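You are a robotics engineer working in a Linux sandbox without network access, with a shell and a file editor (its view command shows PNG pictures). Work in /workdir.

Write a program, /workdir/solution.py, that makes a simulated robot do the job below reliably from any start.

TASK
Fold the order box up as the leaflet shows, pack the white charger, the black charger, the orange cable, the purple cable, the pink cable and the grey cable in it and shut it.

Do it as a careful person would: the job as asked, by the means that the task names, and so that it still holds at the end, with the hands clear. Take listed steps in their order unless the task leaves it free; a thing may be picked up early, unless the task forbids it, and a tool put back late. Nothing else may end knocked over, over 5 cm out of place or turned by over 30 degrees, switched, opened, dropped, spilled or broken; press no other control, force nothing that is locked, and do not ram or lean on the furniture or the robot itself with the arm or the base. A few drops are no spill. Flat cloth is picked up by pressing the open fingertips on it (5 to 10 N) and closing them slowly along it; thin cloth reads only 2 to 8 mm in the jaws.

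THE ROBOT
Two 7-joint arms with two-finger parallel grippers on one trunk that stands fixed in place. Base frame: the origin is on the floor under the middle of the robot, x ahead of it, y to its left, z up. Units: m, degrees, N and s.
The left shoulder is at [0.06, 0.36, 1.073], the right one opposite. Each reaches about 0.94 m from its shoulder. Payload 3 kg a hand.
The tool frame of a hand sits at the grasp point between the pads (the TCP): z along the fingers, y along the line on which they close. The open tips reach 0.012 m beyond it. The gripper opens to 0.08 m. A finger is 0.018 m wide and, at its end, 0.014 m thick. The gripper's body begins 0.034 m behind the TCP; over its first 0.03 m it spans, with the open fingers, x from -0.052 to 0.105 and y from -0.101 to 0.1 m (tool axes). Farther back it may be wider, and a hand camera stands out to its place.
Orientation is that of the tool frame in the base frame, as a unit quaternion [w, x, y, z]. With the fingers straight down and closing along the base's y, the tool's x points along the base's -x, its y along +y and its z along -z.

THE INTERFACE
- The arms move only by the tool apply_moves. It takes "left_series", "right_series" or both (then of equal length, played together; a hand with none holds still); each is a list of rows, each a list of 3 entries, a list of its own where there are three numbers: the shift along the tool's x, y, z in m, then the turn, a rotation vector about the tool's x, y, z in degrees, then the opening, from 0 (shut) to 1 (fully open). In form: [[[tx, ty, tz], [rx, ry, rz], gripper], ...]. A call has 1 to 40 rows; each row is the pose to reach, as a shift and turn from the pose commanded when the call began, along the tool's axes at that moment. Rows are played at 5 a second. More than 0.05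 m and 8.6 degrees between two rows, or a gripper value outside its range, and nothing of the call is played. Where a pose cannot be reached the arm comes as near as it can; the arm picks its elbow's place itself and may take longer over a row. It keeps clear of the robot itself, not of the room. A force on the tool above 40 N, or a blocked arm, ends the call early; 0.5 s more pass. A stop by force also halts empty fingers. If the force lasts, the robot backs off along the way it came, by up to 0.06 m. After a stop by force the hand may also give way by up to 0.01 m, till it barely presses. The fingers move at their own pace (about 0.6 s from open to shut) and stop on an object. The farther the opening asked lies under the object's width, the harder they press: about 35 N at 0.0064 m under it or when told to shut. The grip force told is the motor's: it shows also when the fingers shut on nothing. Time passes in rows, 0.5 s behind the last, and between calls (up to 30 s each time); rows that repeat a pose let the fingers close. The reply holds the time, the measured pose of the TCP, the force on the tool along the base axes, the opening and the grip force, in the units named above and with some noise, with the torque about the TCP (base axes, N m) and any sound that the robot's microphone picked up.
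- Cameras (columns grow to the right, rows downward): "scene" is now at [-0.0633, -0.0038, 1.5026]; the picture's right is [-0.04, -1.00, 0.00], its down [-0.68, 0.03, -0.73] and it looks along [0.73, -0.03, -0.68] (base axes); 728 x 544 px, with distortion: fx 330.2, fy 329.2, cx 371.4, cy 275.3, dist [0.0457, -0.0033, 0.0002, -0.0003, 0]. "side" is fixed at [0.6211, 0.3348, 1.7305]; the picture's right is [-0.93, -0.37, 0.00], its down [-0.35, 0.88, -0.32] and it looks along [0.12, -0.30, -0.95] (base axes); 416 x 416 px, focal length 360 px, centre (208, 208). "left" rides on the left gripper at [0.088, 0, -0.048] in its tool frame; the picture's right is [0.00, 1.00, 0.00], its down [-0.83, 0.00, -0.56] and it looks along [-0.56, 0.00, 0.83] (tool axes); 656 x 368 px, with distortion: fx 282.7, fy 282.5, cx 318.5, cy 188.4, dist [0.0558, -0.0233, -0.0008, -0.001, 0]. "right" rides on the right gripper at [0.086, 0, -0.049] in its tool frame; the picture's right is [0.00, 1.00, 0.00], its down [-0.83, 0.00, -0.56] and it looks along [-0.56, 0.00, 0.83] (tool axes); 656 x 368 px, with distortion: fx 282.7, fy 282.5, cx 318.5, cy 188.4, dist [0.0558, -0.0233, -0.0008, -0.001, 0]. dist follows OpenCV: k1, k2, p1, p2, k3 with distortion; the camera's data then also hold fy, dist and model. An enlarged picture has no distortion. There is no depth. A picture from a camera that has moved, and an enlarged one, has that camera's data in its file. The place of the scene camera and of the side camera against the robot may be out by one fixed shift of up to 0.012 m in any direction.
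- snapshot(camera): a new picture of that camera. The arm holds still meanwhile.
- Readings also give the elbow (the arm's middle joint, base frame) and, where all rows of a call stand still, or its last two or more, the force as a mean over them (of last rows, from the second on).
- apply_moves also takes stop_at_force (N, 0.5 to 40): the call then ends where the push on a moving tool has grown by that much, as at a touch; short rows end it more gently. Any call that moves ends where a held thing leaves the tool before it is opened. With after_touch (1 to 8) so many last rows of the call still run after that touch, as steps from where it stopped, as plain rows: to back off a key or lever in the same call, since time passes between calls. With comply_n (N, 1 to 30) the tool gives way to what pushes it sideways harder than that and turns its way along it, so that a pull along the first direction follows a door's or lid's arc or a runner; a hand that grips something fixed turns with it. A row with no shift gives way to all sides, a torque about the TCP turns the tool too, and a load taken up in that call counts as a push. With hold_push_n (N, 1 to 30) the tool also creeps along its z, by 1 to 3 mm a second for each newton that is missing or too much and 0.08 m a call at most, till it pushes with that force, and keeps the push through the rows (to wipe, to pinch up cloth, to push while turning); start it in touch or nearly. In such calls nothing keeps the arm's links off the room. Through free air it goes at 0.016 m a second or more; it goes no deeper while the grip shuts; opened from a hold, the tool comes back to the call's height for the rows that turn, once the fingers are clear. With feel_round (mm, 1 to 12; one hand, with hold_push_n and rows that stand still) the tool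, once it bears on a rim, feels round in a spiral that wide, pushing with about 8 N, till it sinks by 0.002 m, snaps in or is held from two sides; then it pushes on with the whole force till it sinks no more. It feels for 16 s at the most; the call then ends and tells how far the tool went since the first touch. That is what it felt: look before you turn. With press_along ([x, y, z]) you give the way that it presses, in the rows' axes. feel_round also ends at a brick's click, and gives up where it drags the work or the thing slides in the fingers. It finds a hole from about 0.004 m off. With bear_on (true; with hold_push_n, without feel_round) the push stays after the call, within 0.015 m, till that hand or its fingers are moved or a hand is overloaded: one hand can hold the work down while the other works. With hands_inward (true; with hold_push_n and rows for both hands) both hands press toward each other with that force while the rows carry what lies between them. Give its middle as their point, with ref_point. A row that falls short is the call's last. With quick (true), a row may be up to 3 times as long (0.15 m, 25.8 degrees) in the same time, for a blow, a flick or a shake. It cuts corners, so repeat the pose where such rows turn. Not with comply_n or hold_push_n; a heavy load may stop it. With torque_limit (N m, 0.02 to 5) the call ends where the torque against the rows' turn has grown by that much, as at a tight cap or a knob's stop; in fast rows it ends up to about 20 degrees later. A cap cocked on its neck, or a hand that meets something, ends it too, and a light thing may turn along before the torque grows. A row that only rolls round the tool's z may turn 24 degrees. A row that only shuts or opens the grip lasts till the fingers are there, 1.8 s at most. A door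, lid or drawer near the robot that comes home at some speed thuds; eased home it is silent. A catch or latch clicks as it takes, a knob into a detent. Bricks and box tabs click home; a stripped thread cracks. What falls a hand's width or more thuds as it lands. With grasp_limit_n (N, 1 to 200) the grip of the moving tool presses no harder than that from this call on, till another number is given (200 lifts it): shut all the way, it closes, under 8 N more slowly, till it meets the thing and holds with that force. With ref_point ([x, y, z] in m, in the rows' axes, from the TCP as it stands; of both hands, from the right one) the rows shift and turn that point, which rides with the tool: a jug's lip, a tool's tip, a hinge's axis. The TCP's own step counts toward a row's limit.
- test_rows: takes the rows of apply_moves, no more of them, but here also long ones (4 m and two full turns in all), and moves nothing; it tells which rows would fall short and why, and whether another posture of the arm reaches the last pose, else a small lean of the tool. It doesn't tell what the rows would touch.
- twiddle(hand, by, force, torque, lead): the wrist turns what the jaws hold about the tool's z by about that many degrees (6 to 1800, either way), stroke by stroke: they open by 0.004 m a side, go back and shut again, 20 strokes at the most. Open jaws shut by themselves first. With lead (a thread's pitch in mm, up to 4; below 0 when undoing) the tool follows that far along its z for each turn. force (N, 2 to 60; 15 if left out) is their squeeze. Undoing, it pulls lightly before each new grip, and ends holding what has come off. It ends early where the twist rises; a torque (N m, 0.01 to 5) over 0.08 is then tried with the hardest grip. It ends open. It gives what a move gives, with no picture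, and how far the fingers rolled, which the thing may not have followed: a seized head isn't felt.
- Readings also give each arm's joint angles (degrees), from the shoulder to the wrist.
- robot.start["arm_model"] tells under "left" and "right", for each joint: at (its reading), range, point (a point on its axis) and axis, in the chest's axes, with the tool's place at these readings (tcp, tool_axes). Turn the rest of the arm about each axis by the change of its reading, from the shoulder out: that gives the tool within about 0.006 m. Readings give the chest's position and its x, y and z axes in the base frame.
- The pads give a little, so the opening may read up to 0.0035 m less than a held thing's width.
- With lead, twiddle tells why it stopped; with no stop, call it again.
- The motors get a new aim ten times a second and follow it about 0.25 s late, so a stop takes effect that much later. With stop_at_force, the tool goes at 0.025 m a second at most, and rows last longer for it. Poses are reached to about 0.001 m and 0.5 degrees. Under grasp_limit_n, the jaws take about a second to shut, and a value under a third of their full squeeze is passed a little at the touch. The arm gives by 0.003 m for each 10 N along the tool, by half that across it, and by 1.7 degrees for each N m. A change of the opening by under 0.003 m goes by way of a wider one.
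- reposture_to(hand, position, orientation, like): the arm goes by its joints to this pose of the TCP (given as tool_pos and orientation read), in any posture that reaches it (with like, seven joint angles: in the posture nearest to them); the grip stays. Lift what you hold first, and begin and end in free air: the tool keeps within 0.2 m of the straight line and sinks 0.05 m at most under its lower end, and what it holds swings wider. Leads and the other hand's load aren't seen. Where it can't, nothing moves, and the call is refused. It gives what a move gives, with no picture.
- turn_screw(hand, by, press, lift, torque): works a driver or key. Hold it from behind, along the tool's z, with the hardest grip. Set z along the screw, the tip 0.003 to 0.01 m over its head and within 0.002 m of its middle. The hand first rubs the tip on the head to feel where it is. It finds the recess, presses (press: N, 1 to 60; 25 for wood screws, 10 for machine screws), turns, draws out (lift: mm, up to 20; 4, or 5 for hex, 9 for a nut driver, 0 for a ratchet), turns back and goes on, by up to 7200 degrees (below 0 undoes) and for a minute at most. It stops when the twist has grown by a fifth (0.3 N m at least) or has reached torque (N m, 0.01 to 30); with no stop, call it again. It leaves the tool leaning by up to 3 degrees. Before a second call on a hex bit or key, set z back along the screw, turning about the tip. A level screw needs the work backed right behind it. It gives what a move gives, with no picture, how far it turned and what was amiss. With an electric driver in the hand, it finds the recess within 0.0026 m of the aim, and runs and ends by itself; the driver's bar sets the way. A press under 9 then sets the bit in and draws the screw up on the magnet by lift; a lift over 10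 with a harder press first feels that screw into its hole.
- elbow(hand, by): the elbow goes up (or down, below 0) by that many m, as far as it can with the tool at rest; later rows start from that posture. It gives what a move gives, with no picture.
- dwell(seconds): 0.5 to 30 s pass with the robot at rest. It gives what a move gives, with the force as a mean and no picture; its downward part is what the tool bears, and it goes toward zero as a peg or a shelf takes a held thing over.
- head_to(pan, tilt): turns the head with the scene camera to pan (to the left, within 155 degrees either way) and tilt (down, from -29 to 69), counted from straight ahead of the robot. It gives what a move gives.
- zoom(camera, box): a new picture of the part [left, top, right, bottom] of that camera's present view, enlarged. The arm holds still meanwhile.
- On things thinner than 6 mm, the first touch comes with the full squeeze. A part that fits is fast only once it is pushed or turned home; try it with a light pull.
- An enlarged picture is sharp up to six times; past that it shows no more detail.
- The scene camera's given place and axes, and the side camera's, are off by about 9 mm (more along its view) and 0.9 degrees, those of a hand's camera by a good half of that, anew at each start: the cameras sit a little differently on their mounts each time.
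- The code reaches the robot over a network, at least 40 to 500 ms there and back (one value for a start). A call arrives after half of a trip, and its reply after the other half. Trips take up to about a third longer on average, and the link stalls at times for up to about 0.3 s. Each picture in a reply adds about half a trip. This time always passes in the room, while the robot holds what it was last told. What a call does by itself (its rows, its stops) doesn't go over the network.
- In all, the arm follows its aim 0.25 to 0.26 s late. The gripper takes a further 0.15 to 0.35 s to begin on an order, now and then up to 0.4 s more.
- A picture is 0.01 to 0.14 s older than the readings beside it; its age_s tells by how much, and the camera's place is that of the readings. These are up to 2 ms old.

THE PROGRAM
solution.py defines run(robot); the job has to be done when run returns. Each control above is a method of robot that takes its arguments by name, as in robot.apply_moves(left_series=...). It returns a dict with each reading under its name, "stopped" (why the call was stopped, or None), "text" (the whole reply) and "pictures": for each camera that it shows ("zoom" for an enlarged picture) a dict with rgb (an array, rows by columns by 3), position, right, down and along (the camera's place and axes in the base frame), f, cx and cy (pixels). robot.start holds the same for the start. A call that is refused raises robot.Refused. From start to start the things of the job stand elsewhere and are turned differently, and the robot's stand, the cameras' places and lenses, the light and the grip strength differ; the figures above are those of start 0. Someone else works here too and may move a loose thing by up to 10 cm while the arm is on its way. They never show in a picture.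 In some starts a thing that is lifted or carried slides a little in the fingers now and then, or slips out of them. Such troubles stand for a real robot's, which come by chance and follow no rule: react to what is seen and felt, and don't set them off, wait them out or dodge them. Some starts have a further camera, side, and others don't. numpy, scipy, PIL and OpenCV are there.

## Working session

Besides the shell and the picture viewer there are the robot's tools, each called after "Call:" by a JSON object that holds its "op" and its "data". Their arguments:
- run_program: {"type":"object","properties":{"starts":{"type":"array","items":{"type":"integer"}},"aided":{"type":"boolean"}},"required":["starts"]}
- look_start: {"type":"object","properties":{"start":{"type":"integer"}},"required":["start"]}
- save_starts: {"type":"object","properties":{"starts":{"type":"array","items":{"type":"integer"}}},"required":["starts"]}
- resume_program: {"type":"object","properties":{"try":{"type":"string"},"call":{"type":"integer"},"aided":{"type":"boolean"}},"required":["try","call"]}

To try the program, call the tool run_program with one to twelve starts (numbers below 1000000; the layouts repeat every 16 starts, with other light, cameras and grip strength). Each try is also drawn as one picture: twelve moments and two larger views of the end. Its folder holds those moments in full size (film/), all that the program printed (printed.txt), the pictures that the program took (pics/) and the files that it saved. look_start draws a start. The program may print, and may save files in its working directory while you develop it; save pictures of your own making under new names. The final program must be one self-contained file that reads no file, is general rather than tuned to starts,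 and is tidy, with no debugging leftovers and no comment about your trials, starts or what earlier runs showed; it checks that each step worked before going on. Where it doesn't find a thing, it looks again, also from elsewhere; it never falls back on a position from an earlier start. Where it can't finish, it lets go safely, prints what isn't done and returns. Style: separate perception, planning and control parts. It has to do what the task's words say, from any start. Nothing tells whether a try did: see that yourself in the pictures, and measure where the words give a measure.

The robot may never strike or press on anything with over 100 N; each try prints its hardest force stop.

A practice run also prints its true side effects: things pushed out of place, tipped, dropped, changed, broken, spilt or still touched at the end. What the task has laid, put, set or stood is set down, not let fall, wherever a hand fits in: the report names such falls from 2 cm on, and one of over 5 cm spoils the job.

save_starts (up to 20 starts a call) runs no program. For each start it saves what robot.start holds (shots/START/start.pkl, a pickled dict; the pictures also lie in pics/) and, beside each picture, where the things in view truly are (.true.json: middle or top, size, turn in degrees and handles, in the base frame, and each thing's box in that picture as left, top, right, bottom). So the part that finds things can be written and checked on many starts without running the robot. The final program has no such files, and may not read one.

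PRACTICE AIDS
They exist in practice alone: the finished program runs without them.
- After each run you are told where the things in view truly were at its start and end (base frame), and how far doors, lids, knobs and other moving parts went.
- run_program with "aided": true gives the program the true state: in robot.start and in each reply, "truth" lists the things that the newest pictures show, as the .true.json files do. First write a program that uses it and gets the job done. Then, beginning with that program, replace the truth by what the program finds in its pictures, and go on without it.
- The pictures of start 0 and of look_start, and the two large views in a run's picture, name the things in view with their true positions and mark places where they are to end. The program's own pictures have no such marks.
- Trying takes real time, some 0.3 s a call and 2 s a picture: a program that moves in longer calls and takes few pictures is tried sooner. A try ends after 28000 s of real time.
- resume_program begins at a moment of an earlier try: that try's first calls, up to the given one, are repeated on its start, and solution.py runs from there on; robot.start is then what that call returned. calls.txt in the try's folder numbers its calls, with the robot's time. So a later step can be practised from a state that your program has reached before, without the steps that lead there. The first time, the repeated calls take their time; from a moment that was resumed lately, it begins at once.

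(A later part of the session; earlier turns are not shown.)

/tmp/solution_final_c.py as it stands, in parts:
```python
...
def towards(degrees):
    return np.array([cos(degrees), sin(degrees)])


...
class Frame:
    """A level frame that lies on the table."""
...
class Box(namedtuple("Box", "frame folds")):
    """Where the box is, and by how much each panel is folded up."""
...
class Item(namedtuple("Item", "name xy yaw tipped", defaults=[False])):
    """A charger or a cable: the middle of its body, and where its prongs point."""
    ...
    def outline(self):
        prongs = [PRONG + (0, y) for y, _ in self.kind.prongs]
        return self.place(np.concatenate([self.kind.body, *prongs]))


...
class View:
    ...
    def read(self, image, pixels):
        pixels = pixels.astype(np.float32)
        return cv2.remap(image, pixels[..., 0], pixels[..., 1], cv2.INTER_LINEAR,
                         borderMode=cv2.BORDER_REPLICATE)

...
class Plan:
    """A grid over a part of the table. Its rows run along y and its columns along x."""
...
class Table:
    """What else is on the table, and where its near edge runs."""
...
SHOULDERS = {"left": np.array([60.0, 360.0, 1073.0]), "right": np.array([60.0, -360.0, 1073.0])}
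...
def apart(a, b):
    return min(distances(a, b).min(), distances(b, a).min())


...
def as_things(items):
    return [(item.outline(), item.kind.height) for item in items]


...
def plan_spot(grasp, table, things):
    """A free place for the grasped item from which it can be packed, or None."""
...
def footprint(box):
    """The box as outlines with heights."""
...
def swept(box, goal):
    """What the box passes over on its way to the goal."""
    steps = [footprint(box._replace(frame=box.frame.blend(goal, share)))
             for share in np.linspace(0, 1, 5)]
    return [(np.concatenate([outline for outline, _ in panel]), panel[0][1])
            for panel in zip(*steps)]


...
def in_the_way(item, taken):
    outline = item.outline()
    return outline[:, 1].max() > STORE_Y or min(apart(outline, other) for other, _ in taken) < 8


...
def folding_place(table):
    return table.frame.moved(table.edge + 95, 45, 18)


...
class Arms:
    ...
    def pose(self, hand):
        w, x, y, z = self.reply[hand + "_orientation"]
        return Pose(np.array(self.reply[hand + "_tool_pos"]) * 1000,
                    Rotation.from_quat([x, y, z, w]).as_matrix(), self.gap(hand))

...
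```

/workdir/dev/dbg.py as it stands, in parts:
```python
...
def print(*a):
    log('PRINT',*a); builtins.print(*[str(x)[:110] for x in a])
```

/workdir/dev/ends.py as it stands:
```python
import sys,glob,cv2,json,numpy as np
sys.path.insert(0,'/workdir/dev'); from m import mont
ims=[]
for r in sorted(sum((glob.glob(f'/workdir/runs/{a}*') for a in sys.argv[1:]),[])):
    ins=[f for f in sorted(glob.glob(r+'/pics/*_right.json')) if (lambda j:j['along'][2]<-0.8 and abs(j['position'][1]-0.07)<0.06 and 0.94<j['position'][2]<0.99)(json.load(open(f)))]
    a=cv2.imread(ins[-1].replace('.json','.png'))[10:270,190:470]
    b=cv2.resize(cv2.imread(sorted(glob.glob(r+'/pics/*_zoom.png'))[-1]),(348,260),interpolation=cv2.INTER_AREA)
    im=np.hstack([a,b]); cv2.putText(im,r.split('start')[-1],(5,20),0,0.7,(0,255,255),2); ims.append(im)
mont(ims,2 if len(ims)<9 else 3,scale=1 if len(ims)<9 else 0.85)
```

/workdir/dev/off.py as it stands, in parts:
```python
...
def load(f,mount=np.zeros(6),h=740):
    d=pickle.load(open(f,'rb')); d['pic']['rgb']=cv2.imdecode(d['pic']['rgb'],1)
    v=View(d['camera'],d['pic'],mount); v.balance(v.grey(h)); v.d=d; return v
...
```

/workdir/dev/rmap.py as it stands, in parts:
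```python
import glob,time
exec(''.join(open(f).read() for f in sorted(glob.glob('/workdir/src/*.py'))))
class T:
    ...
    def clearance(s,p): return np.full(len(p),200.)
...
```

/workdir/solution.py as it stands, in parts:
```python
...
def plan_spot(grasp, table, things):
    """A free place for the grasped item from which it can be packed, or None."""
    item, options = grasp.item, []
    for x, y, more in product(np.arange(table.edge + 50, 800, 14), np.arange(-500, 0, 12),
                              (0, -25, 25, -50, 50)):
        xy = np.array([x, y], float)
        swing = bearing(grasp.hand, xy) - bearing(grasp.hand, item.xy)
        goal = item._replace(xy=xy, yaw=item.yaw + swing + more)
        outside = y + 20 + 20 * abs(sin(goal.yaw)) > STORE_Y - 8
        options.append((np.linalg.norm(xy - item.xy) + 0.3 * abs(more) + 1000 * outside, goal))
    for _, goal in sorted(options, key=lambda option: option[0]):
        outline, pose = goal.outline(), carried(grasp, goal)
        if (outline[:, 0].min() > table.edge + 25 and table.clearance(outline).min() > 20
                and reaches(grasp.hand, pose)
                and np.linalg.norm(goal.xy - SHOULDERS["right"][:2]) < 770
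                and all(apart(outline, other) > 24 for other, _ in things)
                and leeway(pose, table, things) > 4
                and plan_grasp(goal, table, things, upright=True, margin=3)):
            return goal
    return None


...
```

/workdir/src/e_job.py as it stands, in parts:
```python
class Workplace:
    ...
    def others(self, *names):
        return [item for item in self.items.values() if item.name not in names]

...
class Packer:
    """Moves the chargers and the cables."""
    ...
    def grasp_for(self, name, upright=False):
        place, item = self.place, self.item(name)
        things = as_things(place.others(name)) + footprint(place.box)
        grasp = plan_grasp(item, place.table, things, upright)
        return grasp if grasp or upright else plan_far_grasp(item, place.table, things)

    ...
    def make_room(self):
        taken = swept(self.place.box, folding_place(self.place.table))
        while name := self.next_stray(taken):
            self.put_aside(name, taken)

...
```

```bash
cd /workdir && grep -c "joint 6" runs/0[4-7]*/log.txt | grep -v ":0" | tr '\n' ' '; python3 - <<'EOF'
import sys; sys.path.insert(0,'dev'); from ed import *
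sub('c1','''    """A free place for the grasped item from which it can be packed, or None."""
    item, options = grasp.item, []
    for x, y, more in product(np.arange(table.edge + 50, 800, 14), np.arange(-500, 0, 12),''','''    """A free place for the grasped item from which it can be packed, or None.

    The more the hand leans, the farther from the shoulder its wrist has to stay.
    """
    item, options = grasp.item, []
    nearest = 100 + 14 * np.degrees(np.arccos(min(-grasp.pose.R[2, 2], 1)))
    for x, y, more in product(np.arange(table.edge + 50, 830, 14), np.arange(-500, 0, 12),''')
sub('c1','''        options.append((np.linalg.norm(xy - item.xy) + 0.3 * abs(more) + 1000 * outside, goal))
''','''        cramped = np.linalg.norm(xy - SHOULDERS[grasp.hand][:2]) < nearest + abs(more)
        options.append((np.linalg.norm(xy - item.xy) + 0.3 * abs(more) + 100 * (x > 800)
                        + 1000 * outside + 2000 * cramped, goal))
''')
EOF
cat dev/lay.py | head -40
```

```text
import json,glob,numpy as np
def layout(s):
    T={}
    for f in glob.glob(f'shots/{s}/pics/*.true.json'):
        for t in json.load(open(f))['things']: T[t['name']]=t
    return T
if __name__=='__main__':
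  for s in range(16):
    T=layout(s); b=T['order box']
    print(s,b['centre'][:2],b['yaw'],' | '.join(f"{n[:2]} {t['centre'][0]:.2f} {t['centre'][1]:.2f}" for n,t in sorted(T.items()) if 'order' not in n))
```

```bash
cd /workdir && sed -i 's/ + 100 \* (x > 800)$//' src/c1_goods.py && grep -l "plan_spot\|make_room" dev/*.py; f=$(grep -l "plan_spot\|make_room" dev/t*.py | xargs ls -t | head -1); cat $f
```

```text
dev/t7.py
dev/xfar.py
exec(open('dev/off.py').read())
L=pickle.load(open('dev/layouts.pk','rb')); ims=[]
for s,(c,items,other,edge,lf) in L.items():
    T=Table.__new__(Table); T.frame=Frame(0,0,740); T.plan=Plan((440,1100),(-620,520),3.0); T.edge=edge
    T.room=3*(cv2.distanceTransform(1-other,cv2.DIST_L2,5)-cv2.distanceTransform(other,cv2.DIST_L2,5))
    I={i[0]:Item(*i) for i in items}; b=Box(Frame(*c['o'],c['yaw']),{}); goal=Frame(edge+92,45,740,18); sw=swept(b,goal)
    im=np.full(other.shape+(3,),200,np.uint8); im[other>0]=(150,150,255); im[T.plan.mask([o for o,_ in sw])>0]=(120,170,200); im[T.plan.mask([i.outline() for i in I.values()])>0]=150
    out=[]; t0=time.time()
    for k in range(10):
        oth=lambda n: as_things([i for m,i in I.items() if m!=n])
        todo=[n for n,i in I.items() if i.outline()[:,1].max()>STORE_Y or min(apart(i.outline(),o) for o,_ in sw)<8 or not plan_grasp(i,T,oth(n),True)]
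        gs=[g for g in (plan_grasp(I[n],T,oth(n)) for n in sorted(todo,key=lambda n:np.linalg.norm(I[n].xy-SHOULDERS['right'][:2]))) if g]
        if not gs: break
        g=gs[0]; n=g.item.name; sp=plan_spot(g,T,oth(n)+sw)
        out.append(f"{n[:3]}:{g.hand[0]} w{g.width:.0f} g{g.pose.gap:.0f} ln{np.degrees(np.arccos(-g.pose.R[2,2])):.0f} rm{leeway(g.pose,T,oth(n)):.0f}"+('' if sp else ' NOSPOT'))
        if not sp: break
        I[n]=sp
    im[T.plan.mask([i.outline() for i in I.values()])>0]=0
    ims.append(im.transpose(1,0,2)[::-1,::-1].copy())
    print(s,' | '.join(out),'LEFT' if todo else '',todo,f'{time.time()-t0:.1f}')
mont(ims,4,scale=0.8)
```

```bash
cd /workdir && nproc && cat > dev/mc.py <<'EOF'
import glob,pickle,sys,time,os
os.environ['OMP_NUM_THREADS']='1'
exec(''.join(open(f).read() for f in sorted(glob.glob('/workdir/src/*.py'))))
from types import SimpleNamespace as NS
L=pickle.load(open('dev/layouts.pk','rb'))
def one(a):
    s,seed=a; c,items,other,edge,lf=L[s]; rng=np.random.default_rng(seed*16+s)
    T=Table.__new__(Table); T.frame=Frame(0,0,740); T.plan=Plan((440,1100),(-620,520),3.0); T.edge=edge
    T.room=3*(cv2.distanceTransform(1-other,cv2.DIST_L2,5)-cv2.distanceTransform(other,cv2.DIST_L2,5))
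    I={i[0]:Item(*i) for i in items}; b=Box(Frame(*c['o'],c['yaw']),{}); n=None
    while seed:
        n=list(I)[rng.integers(6)]; it=I[n]._replace(xy=I[n].xy+rng.uniform(50,100)*towards(rng.uniform(0,360))); o=it.outline()
        if o[:,0].min()>edge+10 and T.clearance(o).min()>5 and all(apart(o,q)>5 for q,_ in as_things([j for m,j in I.items() if m!=n])+footprint(b)): I[n]=it; break
    place=NS(items=I,table=T,box=b,arms=None,eyes=None,others=lambda *ns:[i for i in I.values() if i.name not in ns]); k=Packer(place); notes=[]
    def put_aside(name,taken):
        g=k.grasp_for(name); goal=plan_spot(g,T,as_things(place.others(name))+taken); k.moves[name]+=1
        lean=np.degrees(np.arccos(min(1,-g.pose.R[2,2])))
        if goal is None: notes.append(f'nospot{lean:.0f}')
        else:
            I[name]=goal; r=np.linalg.norm(goal.xy-SHOULDERS[g.hand][:2])
            if r<100+14*lean: notes.append(f'cramp{lean:.0f}/{r:.0f}')
            elif lean>44: notes.append('far')
    k.put_aside=put_aside; k.make_room(); taken=swept(b,folding_place(T))
    bad=[(m[:3],I[m].xy.round().tolist(),round(min(np.linalg.norm(I[m].xy-v[:2]) for v in SHOULDERS.values())),'way'*bool(min(apart(I[m].outline(),o) for o,_ in taken)<8),'G'*bool(k.grasp_for(m))) for m in I if in_the_way(I[m],taken) or not k.grasp_for(m,True)]
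    return s,seed,sum(k.moves.values()),notes,bad
if __name__=='__main__':
    from multiprocessing import Pool
    R=Pool(os.cpu_count()).map(one,[(s,k) for k in range(int(sys.argv[1])) for s in L],1)
    print('moves',[r[2] for r in R[:16]])
    for r in R:
        if r[3] or r[4]: print(*r)
    print(len(R),sum(bool(r[4]) for r in R))
EOF
time timeout 560 python3 dev/mc.py 12
```

```text
2
moves [3, 6, 2, 6, 5, 5, 6, 6, 5, 6, 2, 5, 4, 5, 5, 6]
3 1 7 ['far'] []
11 1 5 ['far'] []
14 1 4 [] [('whi', [955.0, -101.0], 932, '', '')]
15 2 7 ['far'] []
3 5 7 ['far'] []
7 5 6 ['far'] []
1 6 7 ['far'] []
15 6 5 [] [('pin', [948.0, -68.0], 935, '', '')]
3 7 5 [] [('pin', [965.0, -61.0], 953, '', '')]
14 7 4 [] [('whi', [966.0, -71.0], 951, '', '')]
2 9 1 [] [('whi', [955.0, -169.0], 915, '', '')]
15 9 5 [] [('pin', [924.0, -54.0], 917, '', '')]
14 10 4 [] [('gre', [929.0, 15.0], 935, '', '')]
15 10 5 [] [('pin', [928.0, -16.0], 934, '', '')]
3 11 7 ['far'] []
192 8
real	8m52.380s
user	15m30.687s
sys	0m0.353s
```

```bash
cd /workdir && sed -n '/^def plan_far_grasp/,/^def footprint/p' src/c1_goods.py; awk 'length>100' src/*.py; dev/mk final && cp solution.py /tmp/solution_final_d.py && rm -rf /tmp/src_084 && cp -r src /tmp/src_084
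```

```text
def plan_far_grasp(item, table, things):
    """The stretched arm pinches the near end of an item whose middle is out of reach."""
    hand = min(HANDS, key=lambda hand: np.linalg.norm(item.xy - SHOULDERS[hand][:2]))
    if np.linalg.norm(item.xy - SHOULDERS[hand][:2]) < 870:
        return None
    straight = bearing(hand, item.xy)
    for depth, swing in product((20, 16, 13, 10, 7, 4), (20, 10, 0)):
        frame = table.frame.moved(
            *item.xy, straight + np.clip(wrap(item.yaw - straight, 90), -swing, swing))
        along, across, _ = frame.from_base(raised(item.outline(), 0)).T
        x = along.min() + depth
        end = across[along < x + 6]
        pose = frame.down(x, (end.min() + end.max()) / 2, GRASP_Z + 4, 180, FULL_GAP, about_y=-45)
        if reaches(hand, pose, spare=1) and leeway(pose, table, things) > 0:
            return Grasp(hand, pose, item, np.ptp(across))
    return None


def carried(grasp, goal):
    """The pose of the hand that has brought the grasped item to the goal."""
    R = turn(Z, goal.yaw - grasp.item.yaw)
    return Pose(np.r_[goal.xy, 0] + R @ (grasp.pose.p - np.r_[grasp.item.xy, 0]),
                R @ grasp.pose.R, min(grasp.width + 14, FULL_GAP))


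def plan_spot(grasp, table, things):
    """A free place for the grasped item from which it can be packed, or None.

    The more the hand leans, the farther from the shoulder its wrist has to stay.
    """
    item, options = grasp.item, []
    nearest = 100 + 14 * np.degrees(np.arccos(min(-grasp.pose.R[2, 2], 1)))
    for x, y, more in product(np.arange(table.edge + 50, 830, 14), np.arange(-500, 0, 12),
                              (0, -25, 25, -50, 50)):
        xy = np.array([x, y], float)
        swing = bearing(grasp.hand, xy) - bearing(grasp.hand, item.xy)
        goal = item._replace(xy=xy, yaw=item.yaw + swing + more)
        outside = y + 20 + 20 * abs(sin(goal.yaw)) > STORE_Y - 8
        cramped = np.linalg.norm(xy - SHOULDERS[grasp.hand][:2]) < nearest + abs(more)
        options.append((np.linalg.norm(xy - item.xy) + 0.3 * abs(more)
                        + 1000 * outside + 2000 * cramped, goal))
    for _, goal in sorted(options, key=lambda option: option[0]):
        outline, pose = goal.outline(), carried(grasp, goal)
        if (outline[:, 0].min() > table.edge + 25 and table.clearance(outline).min() > 20
                and reaches(grasp.hand, pose)
                and np.linalg.norm(goal.xy - SHOULDERS["right"][:2]) < 770
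                and all(apart(outline, other) > 24 for other, _ in things)
                and leeway(pose, table, things) > 4
                and plan_grasp(goal, table, things, upright=True, margin=3)):
            return goal
    return None


def footprint(box):
```

Call:
{"op": "run_program", "data": {"starts": [609,611,612,613,614,615,619,620,622,623]}}

```text
start 609: the program ran to its end; ended at 867 s after 344 calls; force stops 0; side effects: none; picture: runs/084_start609/film.png
truly, at the start (base frame, m): order box middle [0.669, 0.149, 0.741], turned 2.0 degrees; white charger middle [0.869, 0.11, 0.752], turned 164.0 degrees; order box inside top [0.669, 0.15, 0.743], turned 2.0 degrees; black charger middle [0.734, -0.145, 0.752], turned -77.0 degrees; orange cable middle [0.653, -0.133, 0.749], turned -156.0 degrees; purple cable middle [0.727, -0.284, 0.749], turned -46.0 degrees; pink cable middle [0.868, -0.15, 0.749], turned 40.0 degrees; grey cable middle [0.833, -0.068, 0.749], turned -165.0 degrees; order box left back ear middle [0.548, 0.255, 0.741], turned to 0.0 degrees (shut 90.0, open 0.0); order box back wall middle [0.665, 0.26, 0.741], turned to -0.0 degrees (shut 90.0, open 0.0); order box left lid wing middle [0.554, 0.365, 0.741], turned to 0.0 degrees (shut 90.0, open 0.0); order box left side middle [0.553, 0.144, 0.741], turned to 0.0 degrees (shut 90.0, open 0.0); order box lid middle [0.66, 0.367, 0.741], turned to 0.0 degrees (shut 90.0, open 0.0); order box right back ear middle [0.781, 0.265, 0.741], turned to 0.0 degrees (shut 90.0, open 0.0); order box left front ear middle [0.558, 0.031, 0.741], turned to -0.0 degrees (shut 90.0, open 0.0); order box lid flap middle [0.656, 0.469, 0.741], turned to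 0.0 degrees (shut 90.0, open 0.0)
truly, at the end (base frame, m): order box middle [0.684, 0.033, 0.741], turned 69.0 degrees; white charger middle [0.736, 0.079, 0.755], turned 161.0 degrees; order box inside top [0.683, 0.034, 0.743], turned 69.0 degrees; black charger middle [0.666, 0.104, 0.755], turned -19.0 degrees; orange cable middle [0.699, -0.037, 0.752], turned 153.0 degrees; purple cable middle [0.625, -0.009, 0.752], turned -20.0 degrees; pink cable middle [0.718, 0.019, 0.752], turned -20.0 degrees; grey cable middle [0.644, 0.045, 0.752], turned 161.0 degrees
truly, parts that move: order box left back ear turns from 90 (shut) to 0 (open) degrees: 0 at the start, -2.8 to 133 on the way, 90.5 at the end; order box back wall turns from 90 (shut) to 0 (open) degrees: -0 at the start, -1.1 to 90.5 on the way, 90.3 at the end; order box left lid wing turns from 90 (shut) to 0 (open) degrees: 0 at the start, 0 to 102.7 on the way, 87.8 at the end; order box left side turns from 90 (shut) to 0 (open) degrees: 0 at the start, -0.1 to 89.4 on the way, 89.4 at the end; order box lid turns from 90 (shut) to 0 (open) degrees: 0 at the start, 0 to 91.3 on the way, 91.3 at the end; order box right back ear turns from 90 (shut) to 0 (open) degrees: 0 at the start, -4.9 to 127.4 on the way, 89.8 at the end; order box left front ear turns from 90 (shut) to 0 (open) degrees: -0 at the start, -2.8 to 133.4 on the way, 89.6 at the end; order box lid flap turns from 90 (shut) to 0 (open) degrees: 0 at the start, -0.3 to 107.1 on the way, 96.5 at the end
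Trouble while trying to make room: the black charger is not in the fingers.
Trouble while trying to tuck in the flap: it found no way there; nothing moved.
The box is folded, packed and shut.

start 611: the program ran to its end; ended at 895 s after 342 calls; force stops 0; side effects: none; picture: runs/084_start611/film.png
truly, at the start (base frame, m): order box middle [0.667, 0.199, 0.741], turned 15.0 degrees; white charger middle [0.649, -0.103, 0.752], turned 89.0 degrees; order box inside top [0.667, 0.201, 0.743], turned 15.0 degrees; black charger middle [0.734, -0.161, 0.752], turned -172.0 degrees; orange cable middle [0.575, -0.068, 0.749], turned 19.0 degrees; purple cable middle [0.64, -0.221, 0.749], turned -27.0 degrees; pink cable middle [0.874, -0.061, 0.749], turned -123.0 degrees; grey cable middle [0.856, -0.151, 0.749], turned -60.0 degrees; order box left side middle [0.554, 0.169, 0.741], turned to 0.0 degrees (shut 90.0, open 0.0); order box left front ear middle [0.583, 0.061, 0.741], turned to -0.0 degrees (shut 90.0, open 0.0); order box left back ear middle [0.526, 0.277, 0.741], turned to 0.0 degrees (shut 90.0, open 0.0); order box front wall middle [0.695, 0.091, 0.741], turned to -0.0 degrees (shut 90.0, open 0.0); order box back wall middle [0.639, 0.307, 0.741], turned to -0.0 degrees (shut 90.0, open 0.0); order box wall top middle [0.703, 0.063, 0.741], turned to -0.0 degrees (shut 90.0, open 0.0); order box inner wall middle [0.71, 0.036, 0.741], turned to -0.0 degrees (shut 90.0, open 0.0); order box left lid wing middle [0.508, 0.386, 0.741], turned to 0.0 degrees (shut 90.0, open 0.0)
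truly, at the end (base frame, m): order box middle [0.677, 0.037, 0.741], turned 68.0 degrees; white charger middle [0.733, 0.077, 0.755], turned -21.0 degrees; order box inside top [0.675, 0.038, 0.743], turned 68.0 degrees; black charger middle [0.66, 0.109, 0.755], turned 159.0 degrees; orange cable middle [0.688, -0.032, 0.752], turned -22.0 degrees; purple cable middle [0.614, -0.003, 0.752], turned -24.0 degrees; pink cable middle [0.708, 0.022, 0.752], turned 158.0 degrees; grey cable middle [0.636, 0.052, 0.752], turned -22.0 degrees
truly, parts that move: order box left side turns from 90 (shut) to 0 (open) degrees: 0 at the start, -0.2 to 89.4 on the way, 89.4 at the end; order box left front ear turns from 90 (shut) to 0 (open) degrees: -0 at the start, -1 to 136.6 on the way, 89.6 at the end; order box left back ear turns from 90 (shut) to 0 (open) degrees: 0 at the start, -1 to 133.4 on the way, 90 at the end; order box front wall turns from 90 (shut) to 0 (open) degrees: -0 at the start, -0.4 to 90.1 on the way, 89.5 at the end; order box back wall turns from 90 (shut) to 0 (open) degrees: -0 at the start, -0.7 to 90.5 on the way, 90.5 at the end; order box wall top turns from 90 (shut) to 0 (open) degrees: -0 at the start, -0.2 to 81.1 on the way, 77.9 at the end; order box inner wall turns from 90 (shut) to 0 (open) degrees: -0 at the start, -0 to 112.6 on the way, 101.1 at the end; order box left lid wing turns from 90 (shut) to 0 (open) degrees: 0 at the start, -0.1 to 101.3 on the way, 87.8 at the end
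Trouble while trying to make room: the orange cable is not in the fingers.
Trouble while trying to pack the grey cable: stopped in row 13 (right hand): the held thing left the tool; the commanded pose is now the measured one.
The box is folded, packed and shut.

start 612: the program ran to its end; ended at 820 s after 305 calls; force stops 0; side effects: none; picture: runs/084_start612/film.png
truly, at the start (base frame, m): order box middle [0.72, 0.254, 0.741], turned 3.0 degrees; white charger middle [0.635, -0.139, 0.752], turned 113.0 degrees; order box inside top [0.72, 0.255, 0.743], turned 3.0 degrees; black charger middle [0.625, -0.252, 0.752], turned -76.0 degrees; orange cable middle [0.765, 0.004, 0.749], turned -164.0 degrees; purple cable middle [0.829, -0.16, 0.749], turned -136.0 degrees; pink cable middle [0.707, -0.265, 0.749], turned 157.0 degrees; grey cable middle [0.6, -0.055, 0.749], turned 114.0 degrees; order box left side middle [0.603, 0.248, 0.741], turned to 0.0 degrees (shut 90.0, open 0.0); order box left back ear middle [0.598, 0.359, 0.741], turned to 0.0 degrees (shut 90.0, open 0.0); order box left front ear middle [0.608, 0.136, 0.741], turned to -0.0 degrees (shut 90.0, open 0.0); order box back wall middle [0.715, 0.365, 0.741], turned to -0.0 degrees (shut 90.0, open 0.0); order box front wall middle [0.725, 0.142, 0.741], turned to -0.0 degrees (shut 90.0, open 0.0); order box wall top middle [0.726, 0.113, 0.741], turned to -0.0 degrees (shut 90.0, open 0.0); order box left lid wing middle [0.604, 0.47, 0.741], turned to 0.0 degrees (shut 90.0, open 0.0); order box inner wall middle [0.727, 0.086, 0.741], turned to -0.0 degrees (shut 90.0, open 0.0)
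truly, at the end (base frame, m): order box middle [0.689, 0.034, 0.741], turned 70.0 degrees; white charger middle [0.742, 0.078, 0.755], turned 162.0 degrees; order box inside top [0.687, 0.034, 0.743], turned 70.0 degrees; black charger middle [0.668, 0.102, 0.755], turned -17.0 degrees; orange cable middle [0.705, -0.035, 0.752], turned 160.0 degrees; purple cable middle [0.632, -0.011, 0.752], turned 162.0 degrees; pink cable middle [0.725, 0.019, 0.752], turned 161.0 degrees; grey cable middle [0.65, 0.044, 0.752], turned 159.0 degrees
truly, parts that move: order box left side turns from 90 (shut) to 0 (open) degrees: 0 at the start, -0.1 to 89.3 on the way, 89.3 at the end; order box left back ear turns from 90 (shut) to 0 (open) degrees: 0 at the start, -2.8 to 133.2 on the way, 90 at the end; order box left front ear turns from 90 (shut) to 0 (open) degrees: -0 at the start, -2.9 to 132.1 on the way, 89.6 at the end; order box back wall turns from 90 (shut) to 0 (open) degrees: -0 at the start, -1 to 90.5 on the way, 90.5 at the end; order box front wall turns from 90 (shut) to 0 (open) degrees: -0 at the start, -0.1 to 90.7 on the way, 89.6 at the end; order box wall top turns from 90 (shut) to 0 (open) degrees: -0 at the start, -0.2 to 80 on the way, 77.4 at the end; order box left lid wing turns from 90 (shut) to 0 (open) degrees: 0 at the start, -0.3 to 99.5 on the way, 87.8 at the end; order box inner wall turns from 90 (shut) to 0 (open) degrees: -0 at the start, -0 to 112.5 on the way, 101.5 at the end
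The box is folded, packed and shut.

start 613: the program ran to its end; ended at 897 s after 352 calls; force stops 0; side effects: none; picture: runs/084_start613/film.png
truly, at the start (base frame, m): order box middle [0.711, 0.138, 0.741], turned 10.0 degrees; white charger middle [0.789, -0.126, 0.752], turned 116.0 degrees; order box inside top [0.711, 0.14, 0.743], turned 10.0 degrees; black charger middle [0.889, -0.17, 0.752], turned 133.0 degrees; orange cable middle [0.663, -0.181, 0.749], turned 133.0 degrees; purple cable middle [0.722, -0.305, 0.749], turned -42.0 degrees; pink cable middle [0.644, -0.074, 0.749], turned -25.0 degrees; grey cable middle [0.588, -0.163, 0.749], turned 80.0 degrees; order box left back ear middle [0.576, 0.227, 0.741], turned to 0.0 degrees (shut 90.0, open 0.0); order box left side middle [0.596, 0.118, 0.741], turned to 0.0 degrees (shut 90.0, open 0.0); order box left lid wing middle [0.566, 0.337, 0.741], turned to 0.0 degrees (shut 90.0, open 0.0); order box back wall middle [0.691, 0.248, 0.741], turned to -0.0 degrees (shut 90.0, open 0.0); order box left front ear middle [0.616, 0.007, 0.741], turned to -0.0 degrees (shut 90.0, open 0.0); order box lid middle [0.672, 0.353, 0.741], turned to 0.0 degrees (shut 90.0, open 0.0); order box front wall middle [0.731, 0.028, 0.741], turned to -0.0 degrees (shut 90.0, open 0.0); order box wall top middle [0.736, 0.001, 0.741], turned to -0.0 degrees (shut 90.0, open 0.0)
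truly, at the end (base frame, m): order box middle [0.683, 0.036, 0.741], turned 70.0 degrees; white charger middle [0.738, 0.08, 0.755], turned 161.0 degrees; order box inside top [0.682, 0.037, 0.743], turned 70.0 degrees; black charger middle [0.664, 0.106, 0.755], turned 160.0 degrees; orange cable middle [0.698, -0.034, 0.752], turned 159.0 degrees; purple cable middle [0.624, -0.006, 0.752], turned -21.0 degrees; pink cable middle [0.715, 0.022, 0.752], turned -19.0 degrees; grey cable middle [0.645, 0.047, 0.752], turned -20.0 degrees
truly, parts that move: order box left back ear turns from 90 (shut) to 0 (open) degrees: 0 at the start, -2.3 to 132.8 on the way, 89.8 at the end; order box left side turns from 90 (shut) to 0 (open) degrees: 0 at the start, -0.1 to 89.3 on the way, 89.3 at the end; order box left lid wing turns from 90 (shut) to 0 (open) degrees: 0 at the start, 0 to 96 on the way, 87.8 at the end; order box back wall turns from 90 (shut) to 0 (open) degrees: -0 at the start, -0.9 to 90.5 on the way, 90.3 at the end; order box left front ear turns from 90 (shut) to 0 (open) degrees: -0 at the start, -2.3 to 133.5 on the way, 89.6 at the end; order box lid turns from 90 (shut) to 0 (open) degrees: 0 at the start, 0 to 91.3 on the way, 91.3 at the end; order box front wall turns from 90 (shut) to 0 (open) degrees: -0 at the start, -0 to 90.7 on the way, 89.5 at the end; order box wall top turns from 90 (shut) to 0 (open) degrees: -0 at the start, -0.2 to 80.6 on the way, 77.9 at the end
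Trouble while trying to make room: the grey cable is not in the fingers.
Trouble while trying to make room: stopped in row 9 (right hand): the held thing left the tool; the commanded pose is now the measured one.
Trouble while trying to make room: something lies where the black charger was to go.
The box is folded, packed and shut.

start 614: the program ran to its end; ended at 806 s after 345 calls; force stops 0; side effects: none; picture: runs/084_start614/film.png
truly, at the start (base frame, m): order box middle [0.689, 0.225, 0.741], turned 32.0 degrees; white charger middle [0.772, -0.1, 0.752], turned 76.0 degrees; order box inside top [0.688, 0.227, 0.743], turned 32.0 degrees; black charger middle [0.606, -0.207, 0.752], turned 35.0 degrees; orange cable middle [0.592, -0.018, 0.749], turned -131.0 degrees; purple cable middle [0.728, -0.208, 0.749], turned 46.0 degrees; pink cable middle [0.698, -0.019, 0.749], turned 5.0 degrees; grey cable middle [0.897, -0.146, 0.749], turned -89.0 degrees; order box left back ear middle [0.531, 0.259, 0.741], turned to 0.0 degrees (shut 90.0, open 0.0); order box left lid wing middle [0.482, 0.358, 0.741], turned to 0.0 degrees (shut 90.0, open 0.0); order box left side middle [0.59, 0.164, 0.741], turned to 0.0 degrees (shut 90.0, open 0.0); order box back wall middle [0.63, 0.321, 0.741], turned to -0.0 degrees (shut 90.0, open 0.0); order box lid middle [0.574, 0.411, 0.741], turned to -0.0 degrees (shut 90.0, open 0.0); order box lid flap middle [0.521, 0.498, 0.741], turned to 0.0 degrees (shut 90.0, open 0.0); order box left front ear middle [0.649, 0.069, 0.741], turned to -0.0 degrees (shut 90.0, open 0.0); order box right back ear middle [0.73, 0.381, 0.741], turned to 0.0 degrees (shut 90.0, open 0.0)
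truly, at the end (base frame, m): order box middle [0.68, 0.037, 0.741], turned 69.0 degrees; white charger middle [0.735, 0.081, 0.755], turned -20.0 degrees; order box inside top [0.678, 0.037, 0.743], turned 69.0 degrees; black charger middle [0.664, 0.108, 0.755], turned -21.0 degrees; orange cable middle [0.692, -0.031, 0.752], turned 163.0 degrees; purple cable middle [0.619, -0.002, 0.752], turned -22.0 degrees; pink cable middle [0.712, 0.024, 0.752], turned -21.0 degrees; grey cable middle [0.643, 0.05, 0.752], turned -21.0 degrees
truly, parts that move: order box left back ear turns from 90 (shut) to 0 (open) degrees: 0 at the start, -2.7 to 131.3 on the way, 89.9 at the end; order box left lid wing turns from 90 (shut) to 0 (open) degrees: 0 at the start, 0 to 104 on the way, 87.9 at the end; order box left side turns from 90 (shut) to 0 (open) degrees: 0 at the start, -0.1 to 89.4 on the way, 89.4 at the end; order box back wall turns from 90 (shut) to 0 (open) degrees: -0 at the start, -0.8 to 90.5 on the way, 90.4 at the end; order box lid turns from 90 (shut) to 0 (open) degrees: -0 at the start, -0.1 to 91.8 on the way, 91.8 at the end; order box lid flap turns from 90 (shut) to 0 (open) degrees: 0 at the start, 0 to 107.5 on the way, 96.5 at the end; order box left front ear turns from 90 (shut) to 0 (open) degrees: -0 at the start, -2.7 to 133.5 on the way, 89.6 at the end; order box right back ear turns from 90 (shut) to 0 (open) degrees: 0 at the start, -5.8 to 126.9 on the way, 90.1 at the end
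Trouble while trying to make room: stopped in row 13 (right hand): the held thing left the tool; the commanded pose is now the measured one.
Trouble while trying to pack the white charger: stopped in row 17 (right hand): the held thing left the tool; the commanded pose is now the measured one.
The box is folded, packed and shut.

start 615: the program ran to its end; ended at 841 s after 319 calls; force stops 0; side effects: none; picture: runs/084_start615/film.png
truly, at the start (base frame, m): order box middle [0.724, 0.103, 0.741], turned -4.0 degrees; white charger middle [0.82, -0.169, 0.752], turned -121.0 degrees; order box inside top [0.724, 0.105, 0.743], turned -4.0 degrees; black charger middle [0.598, -0.127, 0.752], turned 66.0 degrees; orange cable middle [0.76, -0.253, 0.749], turned -125.0 degrees; purple cable middle [0.902, -0.278, 0.749], turned 115.0 degrees; pink cable middle [0.703, -0.159, 0.749], turned -160.0 degrees; grey cable middle [0.635, -0.227, 0.749], turned -28.0 degrees; order box left back ear middle [0.615, 0.221, 0.741], turned to 0.0 degrees (shut 90.0, open 0.0); order box left side middle [0.607, 0.11, 0.741], turned to 0.0 degrees (shut 90.0, open 0.0); order box left lid wing middle [0.632, 0.331, 0.741], turned to 0.0 degrees (shut 90.0, open 0.0); order box back wall middle [0.731, 0.214, 0.741], turned to -0.0 degrees (shut 90.0, open 0.0); order box left front ear middle [0.6, -0.002, 0.741], turned to -0.0 degrees (shut 90.0, open 0.0); order box lid middle [0.738, 0.321, 0.741], turned to 0.0 degrees (shut 90.0, open 0.0); order box front wall middle [0.717, -0.009, 0.741], turned to -0.0 degrees (shut 90.0, open 0.0); order box wall top middle [0.715, -0.037, 0.741], turned to -0.0 degrees (shut 90.0, open 0.0)
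truly, at the end (base frame, m): order box middle [0.679, 0.037, 0.741], turned 69.0 degrees; white charger middle [0.733, 0.081, 0.755], turned 160.0 degrees; order box inside top [0.678, 0.038, 0.743], turned 69.0 degrees; black charger middle [0.663, 0.108, 0.755], turned -21.0 degrees; orange cable middle [0.692, -0.032, 0.752], turned 157.0 degrees; purple cable middle [0.62, -0.003, 0.752], turned 159.0 degrees; pink cable middle [0.712, 0.022, 0.752], turned 160.0 degrees; grey cable middle [0.64, 0.051, 0.752], turned -20.0 degrees
truly, parts that move: order box left back ear turns from 90 (shut) to 0 (open) degrees: 0 at the start, -3.8 to 133.5 on the way, 89.8 at the end; order box left side turns from 90 (shut) to 0 (open) degrees: 0 at the start, -0.1 to 89.3 on the way, 89.3 at the end; order box left lid wing turns from 90 (shut) to 0 (open) degrees: 0 at the start, 0 to 102.7 on the way, 87.8 at the end; order box back wall turns from 90 (shut) to 0 (open) degrees: -0 at the start, -0.8 to 90.5 on the way, 90.3 at the end; order box left front ear turns from 90 (shut) to 0 (open) degrees: -0 at the start, -3.8 to 133.9 on the way, 89.6 at the end; order box lid turns from 90 (shut) to 0 (open) degrees: 0 at the start, 0 to 91.3 on the way, 91.3 at the end; order box front wall turns from 90 (shut) to 0 (open) degrees: -0 at the start, -0.1 to 90.7 on the way, 89.5 at the end; order box wall top turns from 90 (shut) to 0 (open) degrees: -0 at the start, -0.2 to 80.7 on the way, 78 at the end
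Trouble while trying to pack the grey cable: stopped in row 15 (right hand): the held thing left the tool; the commanded pose is now the measured one.
The box is folded, packed and shut.

start 619: the program ran to its end; ended at 831 s after 307 calls; force stops 0; side effects: none; picture: runs/084_start619/film.png
truly, at the start (base frame, m): order box middle [0.707, 0.194, 0.741], turned 10.0 degrees; white charger middle [0.827, -0.046, 0.752], turned -102.0 degrees; order box inside top [0.707, 0.195, 0.743], turned 10.0 degrees; black charger middle [0.751, -0.24, 0.752], turned -174.0 degrees; orange cable middle [0.655, -0.274, 0.749], turned -1.0 degrees; purple cable middle [0.663, -0.134, 0.749], turned 25.0 degrees; pink cable middle [0.739, -0.051, 0.749], turned -28.0 degrees; grey cable middle [0.807, -0.14, 0.749], turned 133.0 degrees; order box left back ear middle [0.572, 0.282, 0.741], turned to 0.0 degrees (shut 90.0, open 0.0); order box left side middle [0.592, 0.173, 0.741], turned to 0.0 degrees (shut 90.0, open 0.0); order box back wall middle [0.687, 0.304, 0.741], turned to -0.0 degrees (shut 90.0, open 0.0); order box left lid wing middle [0.562, 0.393, 0.741], turned to 0.0 degrees (shut 90.0, open 0.0); order box lid middle [0.668, 0.408, 0.741], turned to 0.0 degrees (shut 90.0, open 0.0); order box left front ear middle [0.613, 0.062, 0.741], turned to -0.0 degrees (shut 90.0, open 0.0); order box right back ear middle [0.802, 0.324, 0.741], turned to 0.0 degrees (shut 90.0, open 0.0); order box front wall middle [0.727, 0.084, 0.741], turned to -0.0 degrees (shut 90.0, open 0.0)
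truly, at the end (base frame, m): order box middle [0.689, 0.037, 0.741], turned 70.0 degrees; white charger middle [0.742, 0.08, 0.755], turned 162.0 degrees; order box inside top [0.687, 0.037, 0.743], turned 70.0 degrees; black charger middle [0.668, 0.105, 0.755], turned 161.0 degrees; orange cable middle [0.704, -0.032, 0.752], turned -20.0 degrees; purple cable middle [0.63, -0.008, 0.752], turned -20.0 degrees; pink cable middle [0.722, 0.022, 0.752], turned -18.0 degrees; grey cable middle [0.65, 0.047, 0.752], turned 160.0 degrees
truly, parts that move: order box left back ear turns from 90 (shut) to 0 (open) degrees: 0 at the start, -0.8 to 134.4 on the way, 89.9 at the end; order box left side turns from 90 (shut) to 0 (open) degrees: 0 at the start, -0.1 to 89.3 on the way, 89.3 at the end; order box back wall turns from 90 (shut) to 0 (open) degrees: -0 at the start, -0.7 to 90.5 on the way, 90.4 at the end; order box left lid wing turns from 90 (shut) to 0 (open) degrees: 0 at the start, 0 to 97.9 on the way, 87.8 at the end; order box lid turns from 90 (shut) to 0 (open) degrees: 0 at the start, 0 to 90.9 on the way, 90.9 at the end; order box left front ear turns from 90 (shut) to 0 (open) degrees: -0 at the start, -0.8 to 132.5 on the way, 89.6 at the end; order box right back ear turns from 90 (shut) to 0 (open) degrees: 0 at the start, -5.2 to 126.5 on the way, 89.9 at the end; order box front wall turns from 90 (shut) to 0 (open) degrees: -0 at the start, -0.1 to 90.1 on the way, 89.6 at the end
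The box is folded, packed and shut.

start 620: the program ran to its end; ended at 780 s after 319 calls; force stops 0; side effects: none; picture: runs/084_start620/film.png
truly, at the start (base frame, m): order box middle [0.716, 0.138, 0.741], turned -11.0 degrees; white charger middle [0.743, -0.122, 0.752], turned 16.0 degrees; order box inside top [0.716, 0.139, 0.743], turned -11.0 degrees; black charger middle [0.644, -0.263, 0.752], turned 28.0 degrees; orange cable middle [0.723, -0.342, 0.749], turned -127.0 degrees; purple cable middle [0.923, -0.193, 0.749], turned -92.0 degrees; pink cable middle [0.848, -0.086, 0.749], turned -160.0 degrees; grey cable middle [0.65, -0.171, 0.749], turned -129.0 degrees; order box left side middle [0.601, 0.159, 0.741], turned to 0.0 degrees (shut 90.0, open 0.0); order box left back ear middle [0.621, 0.268, 0.741], turned to 0.0 degrees (shut 90.0, open 0.0); order box left front ear middle [0.58, 0.048, 0.741], turned to -0.0 degrees (shut 90.0, open 0.0); order box back wall middle [0.736, 0.247, 0.741], turned to -0.0 degrees (shut 90.0, open 0.0); order box front wall middle [0.695, 0.028, 0.741], turned to -0.0 degrees (shut 90.0, open 0.0); order box left lid wing middle [0.651, 0.375, 0.741], turned to 0.0 degrees (shut 90.0, open 0.0); order box wall top middle [0.69, 0.0, 0.741], turned to -0.0 degrees (shut 90.0, open 0.0); order box inner wall middle [0.685, -0.028, 0.741], turned to -0.0 degrees (shut 90.0, open 0.0)
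truly, at the end (base frame, m): order box middle [0.687, 0.034, 0.741], turned 71.0 degrees; white charger middle [0.739, 0.081, 0.755], turned -15.0 degrees; order box inside top [0.686, 0.035, 0.743], turned 71.0 degrees; black charger middle [0.667, 0.106, 0.755], turned -15.0 degrees; orange cable middle [0.705, -0.033, 0.752], turned 161.0 degrees; purple cable middle [0.631, -0.009, 0.752], turned 164.0 degrees; pink cable middle [0.721, 0.024, 0.752], turned 161.0 degrees; grey cable middle [0.649, 0.046, 0.752], turned 162.0 degrees
truly, parts that move: order box left side turns from 90 (shut) to 0 (open) degrees: 0 at the start, -0.1 to 89.5 on the way, 89.5 at the end; order box left back ear turns from 90 (shut) to 0 (open) degrees: 0 at the start, -1.3 to 142.7 on the way, 91.4 at the end; order box left front ear turns from 90 (shut) to 0 (open) degrees: -0 at the start, -1.3 to 133.2 on the way, 89.6 at the end; order box back wall turns from 90 (shut) to 0 (open) degrees: -0 at the start, -0.8 to 90.5 on the way, 90.4 at the end; order box front wall turns from 90 (shut) to 0 (open) degrees: -0 at the start, -0.2 to 90.7 on the way, 89.6 at the end; order box left lid wing turns from 90 (shut) to 0 (open) degrees: 0 at the start, -0.5 to 102.4 on the way, 87.9 at the end; order box wall top turns from 90 (shut) to 0 (open) degrees: -0 at the start, -0.1 to 80 on the way, 77.4 at the end; order box inner wall turns from 90 (shut) to 0 (open) degrees: -0 at the start, -0 to 111.4 on the way, 101.5 at the end
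Trouble while trying to pack the purple cable: the purple cable is not in the fingers.
The box is folded, packed and shut.

start 622: the program ran to its end; ended at 901 s after 329 calls; force stops 0; side effects: none; picture: runs/084_start622/film.png
truly, at the start (base frame, m): order box middle [0.689, 0.154, 0.741], turned 26.0 degrees; white charger middle [0.901, -0.146, 0.752], turned -48.0 degrees; order box inside top [0.688, 0.156, 0.743], turned 26.0 degrees; black charger middle [0.646, -0.146, 0.752], turned -139.0 degrees; orange cable middle [0.798, -0.096, 0.749], turned -156.0 degrees; purple cable middle [0.71, -0.232, 0.749], turned -53.0 degrees; pink cable middle [0.835, -0.251, 0.749], turned -173.0 degrees; grey cable middle [0.875, -0.031, 0.749], turned -66.0 degrees; order box left side middle [0.584, 0.103, 0.741], turned to 0.0 degrees (shut 90.0, open 0.0); order box left back ear middle [0.536, 0.203, 0.741], turned to 0.0 degrees (shut 90.0, open 0.0); order box back wall middle [0.64, 0.255, 0.741], turned to -0.0 degrees (shut 90.0, open 0.0); order box left front ear middle [0.634, 0.002, 0.741], turned to -0.0 degrees (shut 90.0, open 0.0); order box left lid wing middle [0.496, 0.307, 0.741], turned to 0.0 degrees (shut 90.0, open 0.0); order box front wall middle [0.738, 0.054, 0.741], turned to -0.0 degrees (shut 90.0, open 0.0); order box lid middle [0.593, 0.351, 0.741], turned to -0.0 degrees (shut 90.0, open 0.0); order box right side middle [0.794, 0.206, 0.741], turned to 0.0 degrees (shut 90.0, open 0.0)
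truly, at the end (base frame, m): order box middle [0.686, 0.032, 0.741], turned 71.0 degrees; white charger middle [0.742, 0.077, 0.755], turned -19.0 degrees; order box inside top [0.684, 0.032, 0.743], turned 71.0 degrees; black charger middle [0.664, 0.105, 0.755], turned 163.0 degrees; orange cable middle [0.703, -0.037, 0.752], turned 161.0 degrees; purple cable middle [0.627, -0.009, 0.752], turned -19.0 degrees; pink cable middle [0.718, 0.018, 0.752], turned 162.0 degrees; grey cable middle [0.649, 0.045, 0.752], turned -19.0 degrees
truly, parts that move: order box left side turns from 90 (shut) to 0 (open) degrees: 0 at the start, -0.1 to 89.4 on the way, 89.4 at the end; order box left back ear turns from 90 (shut) to 0 (open) degrees: 0 at the start, -3.5 to 131.2 on the way, 90 at the end; order box back wall turns from 90 (shut) to 0 (open) degrees: -0 at the start, -1.3 to 90.5 on the way, 90.5 at the end; order box left front ear turns from 90 (shut) to 0 (open) degrees: -0 at the start, -3.5 to 130.4 on the way, 89.6 at the end; order box left lid wing turns from 90 (shut) to 0 (open) degrees: 0 at the start, -0.5 to 95.2 on the way, 87.8 at the end; order box front wall turns from 90 (shut) to 0 (open) degrees: -0 at the start, -0.2 to 90.5 on the way, 89.6 at the end; order box lid turns from 90 (shut) to 0 (open) degrees: -0 at the start, -0 to 91.4 on the way, 91.4 at the end; order box right side turns from 90 (shut) to 0 (open) degrees: 0 at the start, 0 to 89.4 on the way, 89.4 at the end
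Not done yet: raise the sides.
Trouble while trying to pack the orange cable: the fingers met something above the orange cable.
The box is folded, packed and shut.

start 623: the program ran to its end; ended at 930 s after 329 calls; force stops 0; side effects: none; picture: runs/084_start623/film.png
truly, at the start (base frame, m): order box middle [0.673, 0.236, 0.741], turned -3.0 degrees; white charger middle [0.658, -0.037, 0.752], turned -133.0 degrees; order box inside top [0.673, 0.238, 0.743], turned -3.0 degrees; black charger middle [0.706, -0.199, 0.752], turned 160.0 degrees; orange cable middle [0.619, -0.123, 0.749], turned 150.0 degrees; purple cable middle [0.578, -0.016, 0.749], turned 82.0 degrees; pink cable middle [0.86, -0.05, 0.749], turned -108.0 degrees; grey cable middle [0.736, -0.054, 0.749], turned -68.0 degrees; order box left side middle [0.556, 0.241, 0.741], turned to 0.0 degrees (shut 90.0, open 0.0); order box left front ear middle [0.551, 0.129, 0.741], turned to -0.0 degrees (shut 90.0, open 0.0); order box front wall middle [0.668, 0.124, 0.741], turned to -0.0 degrees (shut 90.0, open 0.0); order box left back ear middle [0.562, 0.353, 0.741], turned to 0.0 degrees (shut 90.0, open 0.0); order box wall top middle [0.667, 0.096, 0.741], turned to -0.0 degrees (shut 90.0, open 0.0); order box inner wall middle [0.665, 0.068, 0.741], turned to -0.0 degrees (shut 90.0, open 0.0); order box back wall middle [0.678, 0.348, 0.741], turned to -0.0 degrees (shut 90.0, open 0.0); order box right side middle [0.789, 0.231, 0.741], turned to 0.0 degrees (shut 90.0, open 0.0)
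truly, at the end (base frame, m): order box middle [0.687, 0.035, 0.741], turned 70.0 degrees; white charger middle [0.739, 0.08, 0.755], turned 161.0 degrees; order box inside top [0.686, 0.036, 0.743], turned 70.0 degrees; black charger middle [0.666, 0.105, 0.755], turned 162.0 degrees; orange cable middle [0.701, -0.033, 0.752], turned 159.0 degrees; purple cable middle [0.628, -0.008, 0.752], turned -20.0 degrees; pink cable middle [0.721, 0.022, 0.752], turned 160.0 degrees; grey cable middle [0.648, 0.045, 0.752], turned 161.0 degrees
truly, parts that move: order box left side turns from 90 (shut) to 0 (open) degrees: 0 at the start, -0.1 to 89.4 on the way, 89.4 at the end; order box left front ear turns from 90 (shut) to 0 (open) degrees: -0 at the start, -2 to 130.6 on the way, 89.6 at the end; order box front wall turns from 90 (shut) to 0 (open) degrees: -0 at the start, -0 to 90.4 on the way, 89.6 at the end; order box left back ear turns from 90 (shut) to 0 (open) degrees: 0 at the start, -2 to 133.6 on the way, 90 at the end; order box wall top turns from 90 (shut) to 0 (open) degrees: -0 at the start, -0.2 to 80 on the way, 76.3 at the end; order box inner wall turns from 90 (shut) to 0 (open) degrees: -0 at the start, -0 to 114.8 on the way, 102.6 at the end; order box back wall turns from 90 (shut) to 0 (open) degrees: -0 at the start, -0.9 to 90.5 on the way, 90.5 at the end; order box right side turns from 90 (shut) to 0 (open) degrees: 0 at the start, 0 to 89.4 on the way, 89.4 at the end
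Trouble while trying to make room: the white charger is not in the fingers.
The box is folded, packed and shut.
```

```bash
cd /workdir && python3 dev/ends.py 084_ && cmp solution.py runs/084_start609/solution.py && echo same && grep -nE "open\(|pickle|truth|np\.load|imread|imwrite|start [0-9]|TODO|debug" solution.py; python3 -m pyflakes solution.py; grep -n "print(" solution.py; grep -n "#" solution.py | grep -v "# ====" | cut -c1-130 | wc -l
```

```text
same
1024:def footprint(box):
1036:        apart(item.outline(), outline) < 15 for outline, height in footprint(box) if height > 20)
1041:               for outline, height in footprint(box) if height < 2 * CARD)
1046:    steps = [footprint(box._replace(frame=box.frame.blend(goal, share)))
1060:    walls = [outline for outline, height in footprint(box) if height > 20]
1704:        things = as_things(place.others(name)) + footprint(place.box)
1807:        self.put_aside(near[0].name, footprint(place.box))
1840:            self.put_aside(name, footprint(self.place.box))
2232:                print(f"Not done yet: {step.title}.")
2235:                print(f"Trouble while trying to {step.title}: {trouble}.")
2242:            print("The box is folded, packed and shut.")
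2248:        print("Not done: " + "; ".join(step.title for step in self.steps) + ".")
37
python3.13: No module named pyflakes
```

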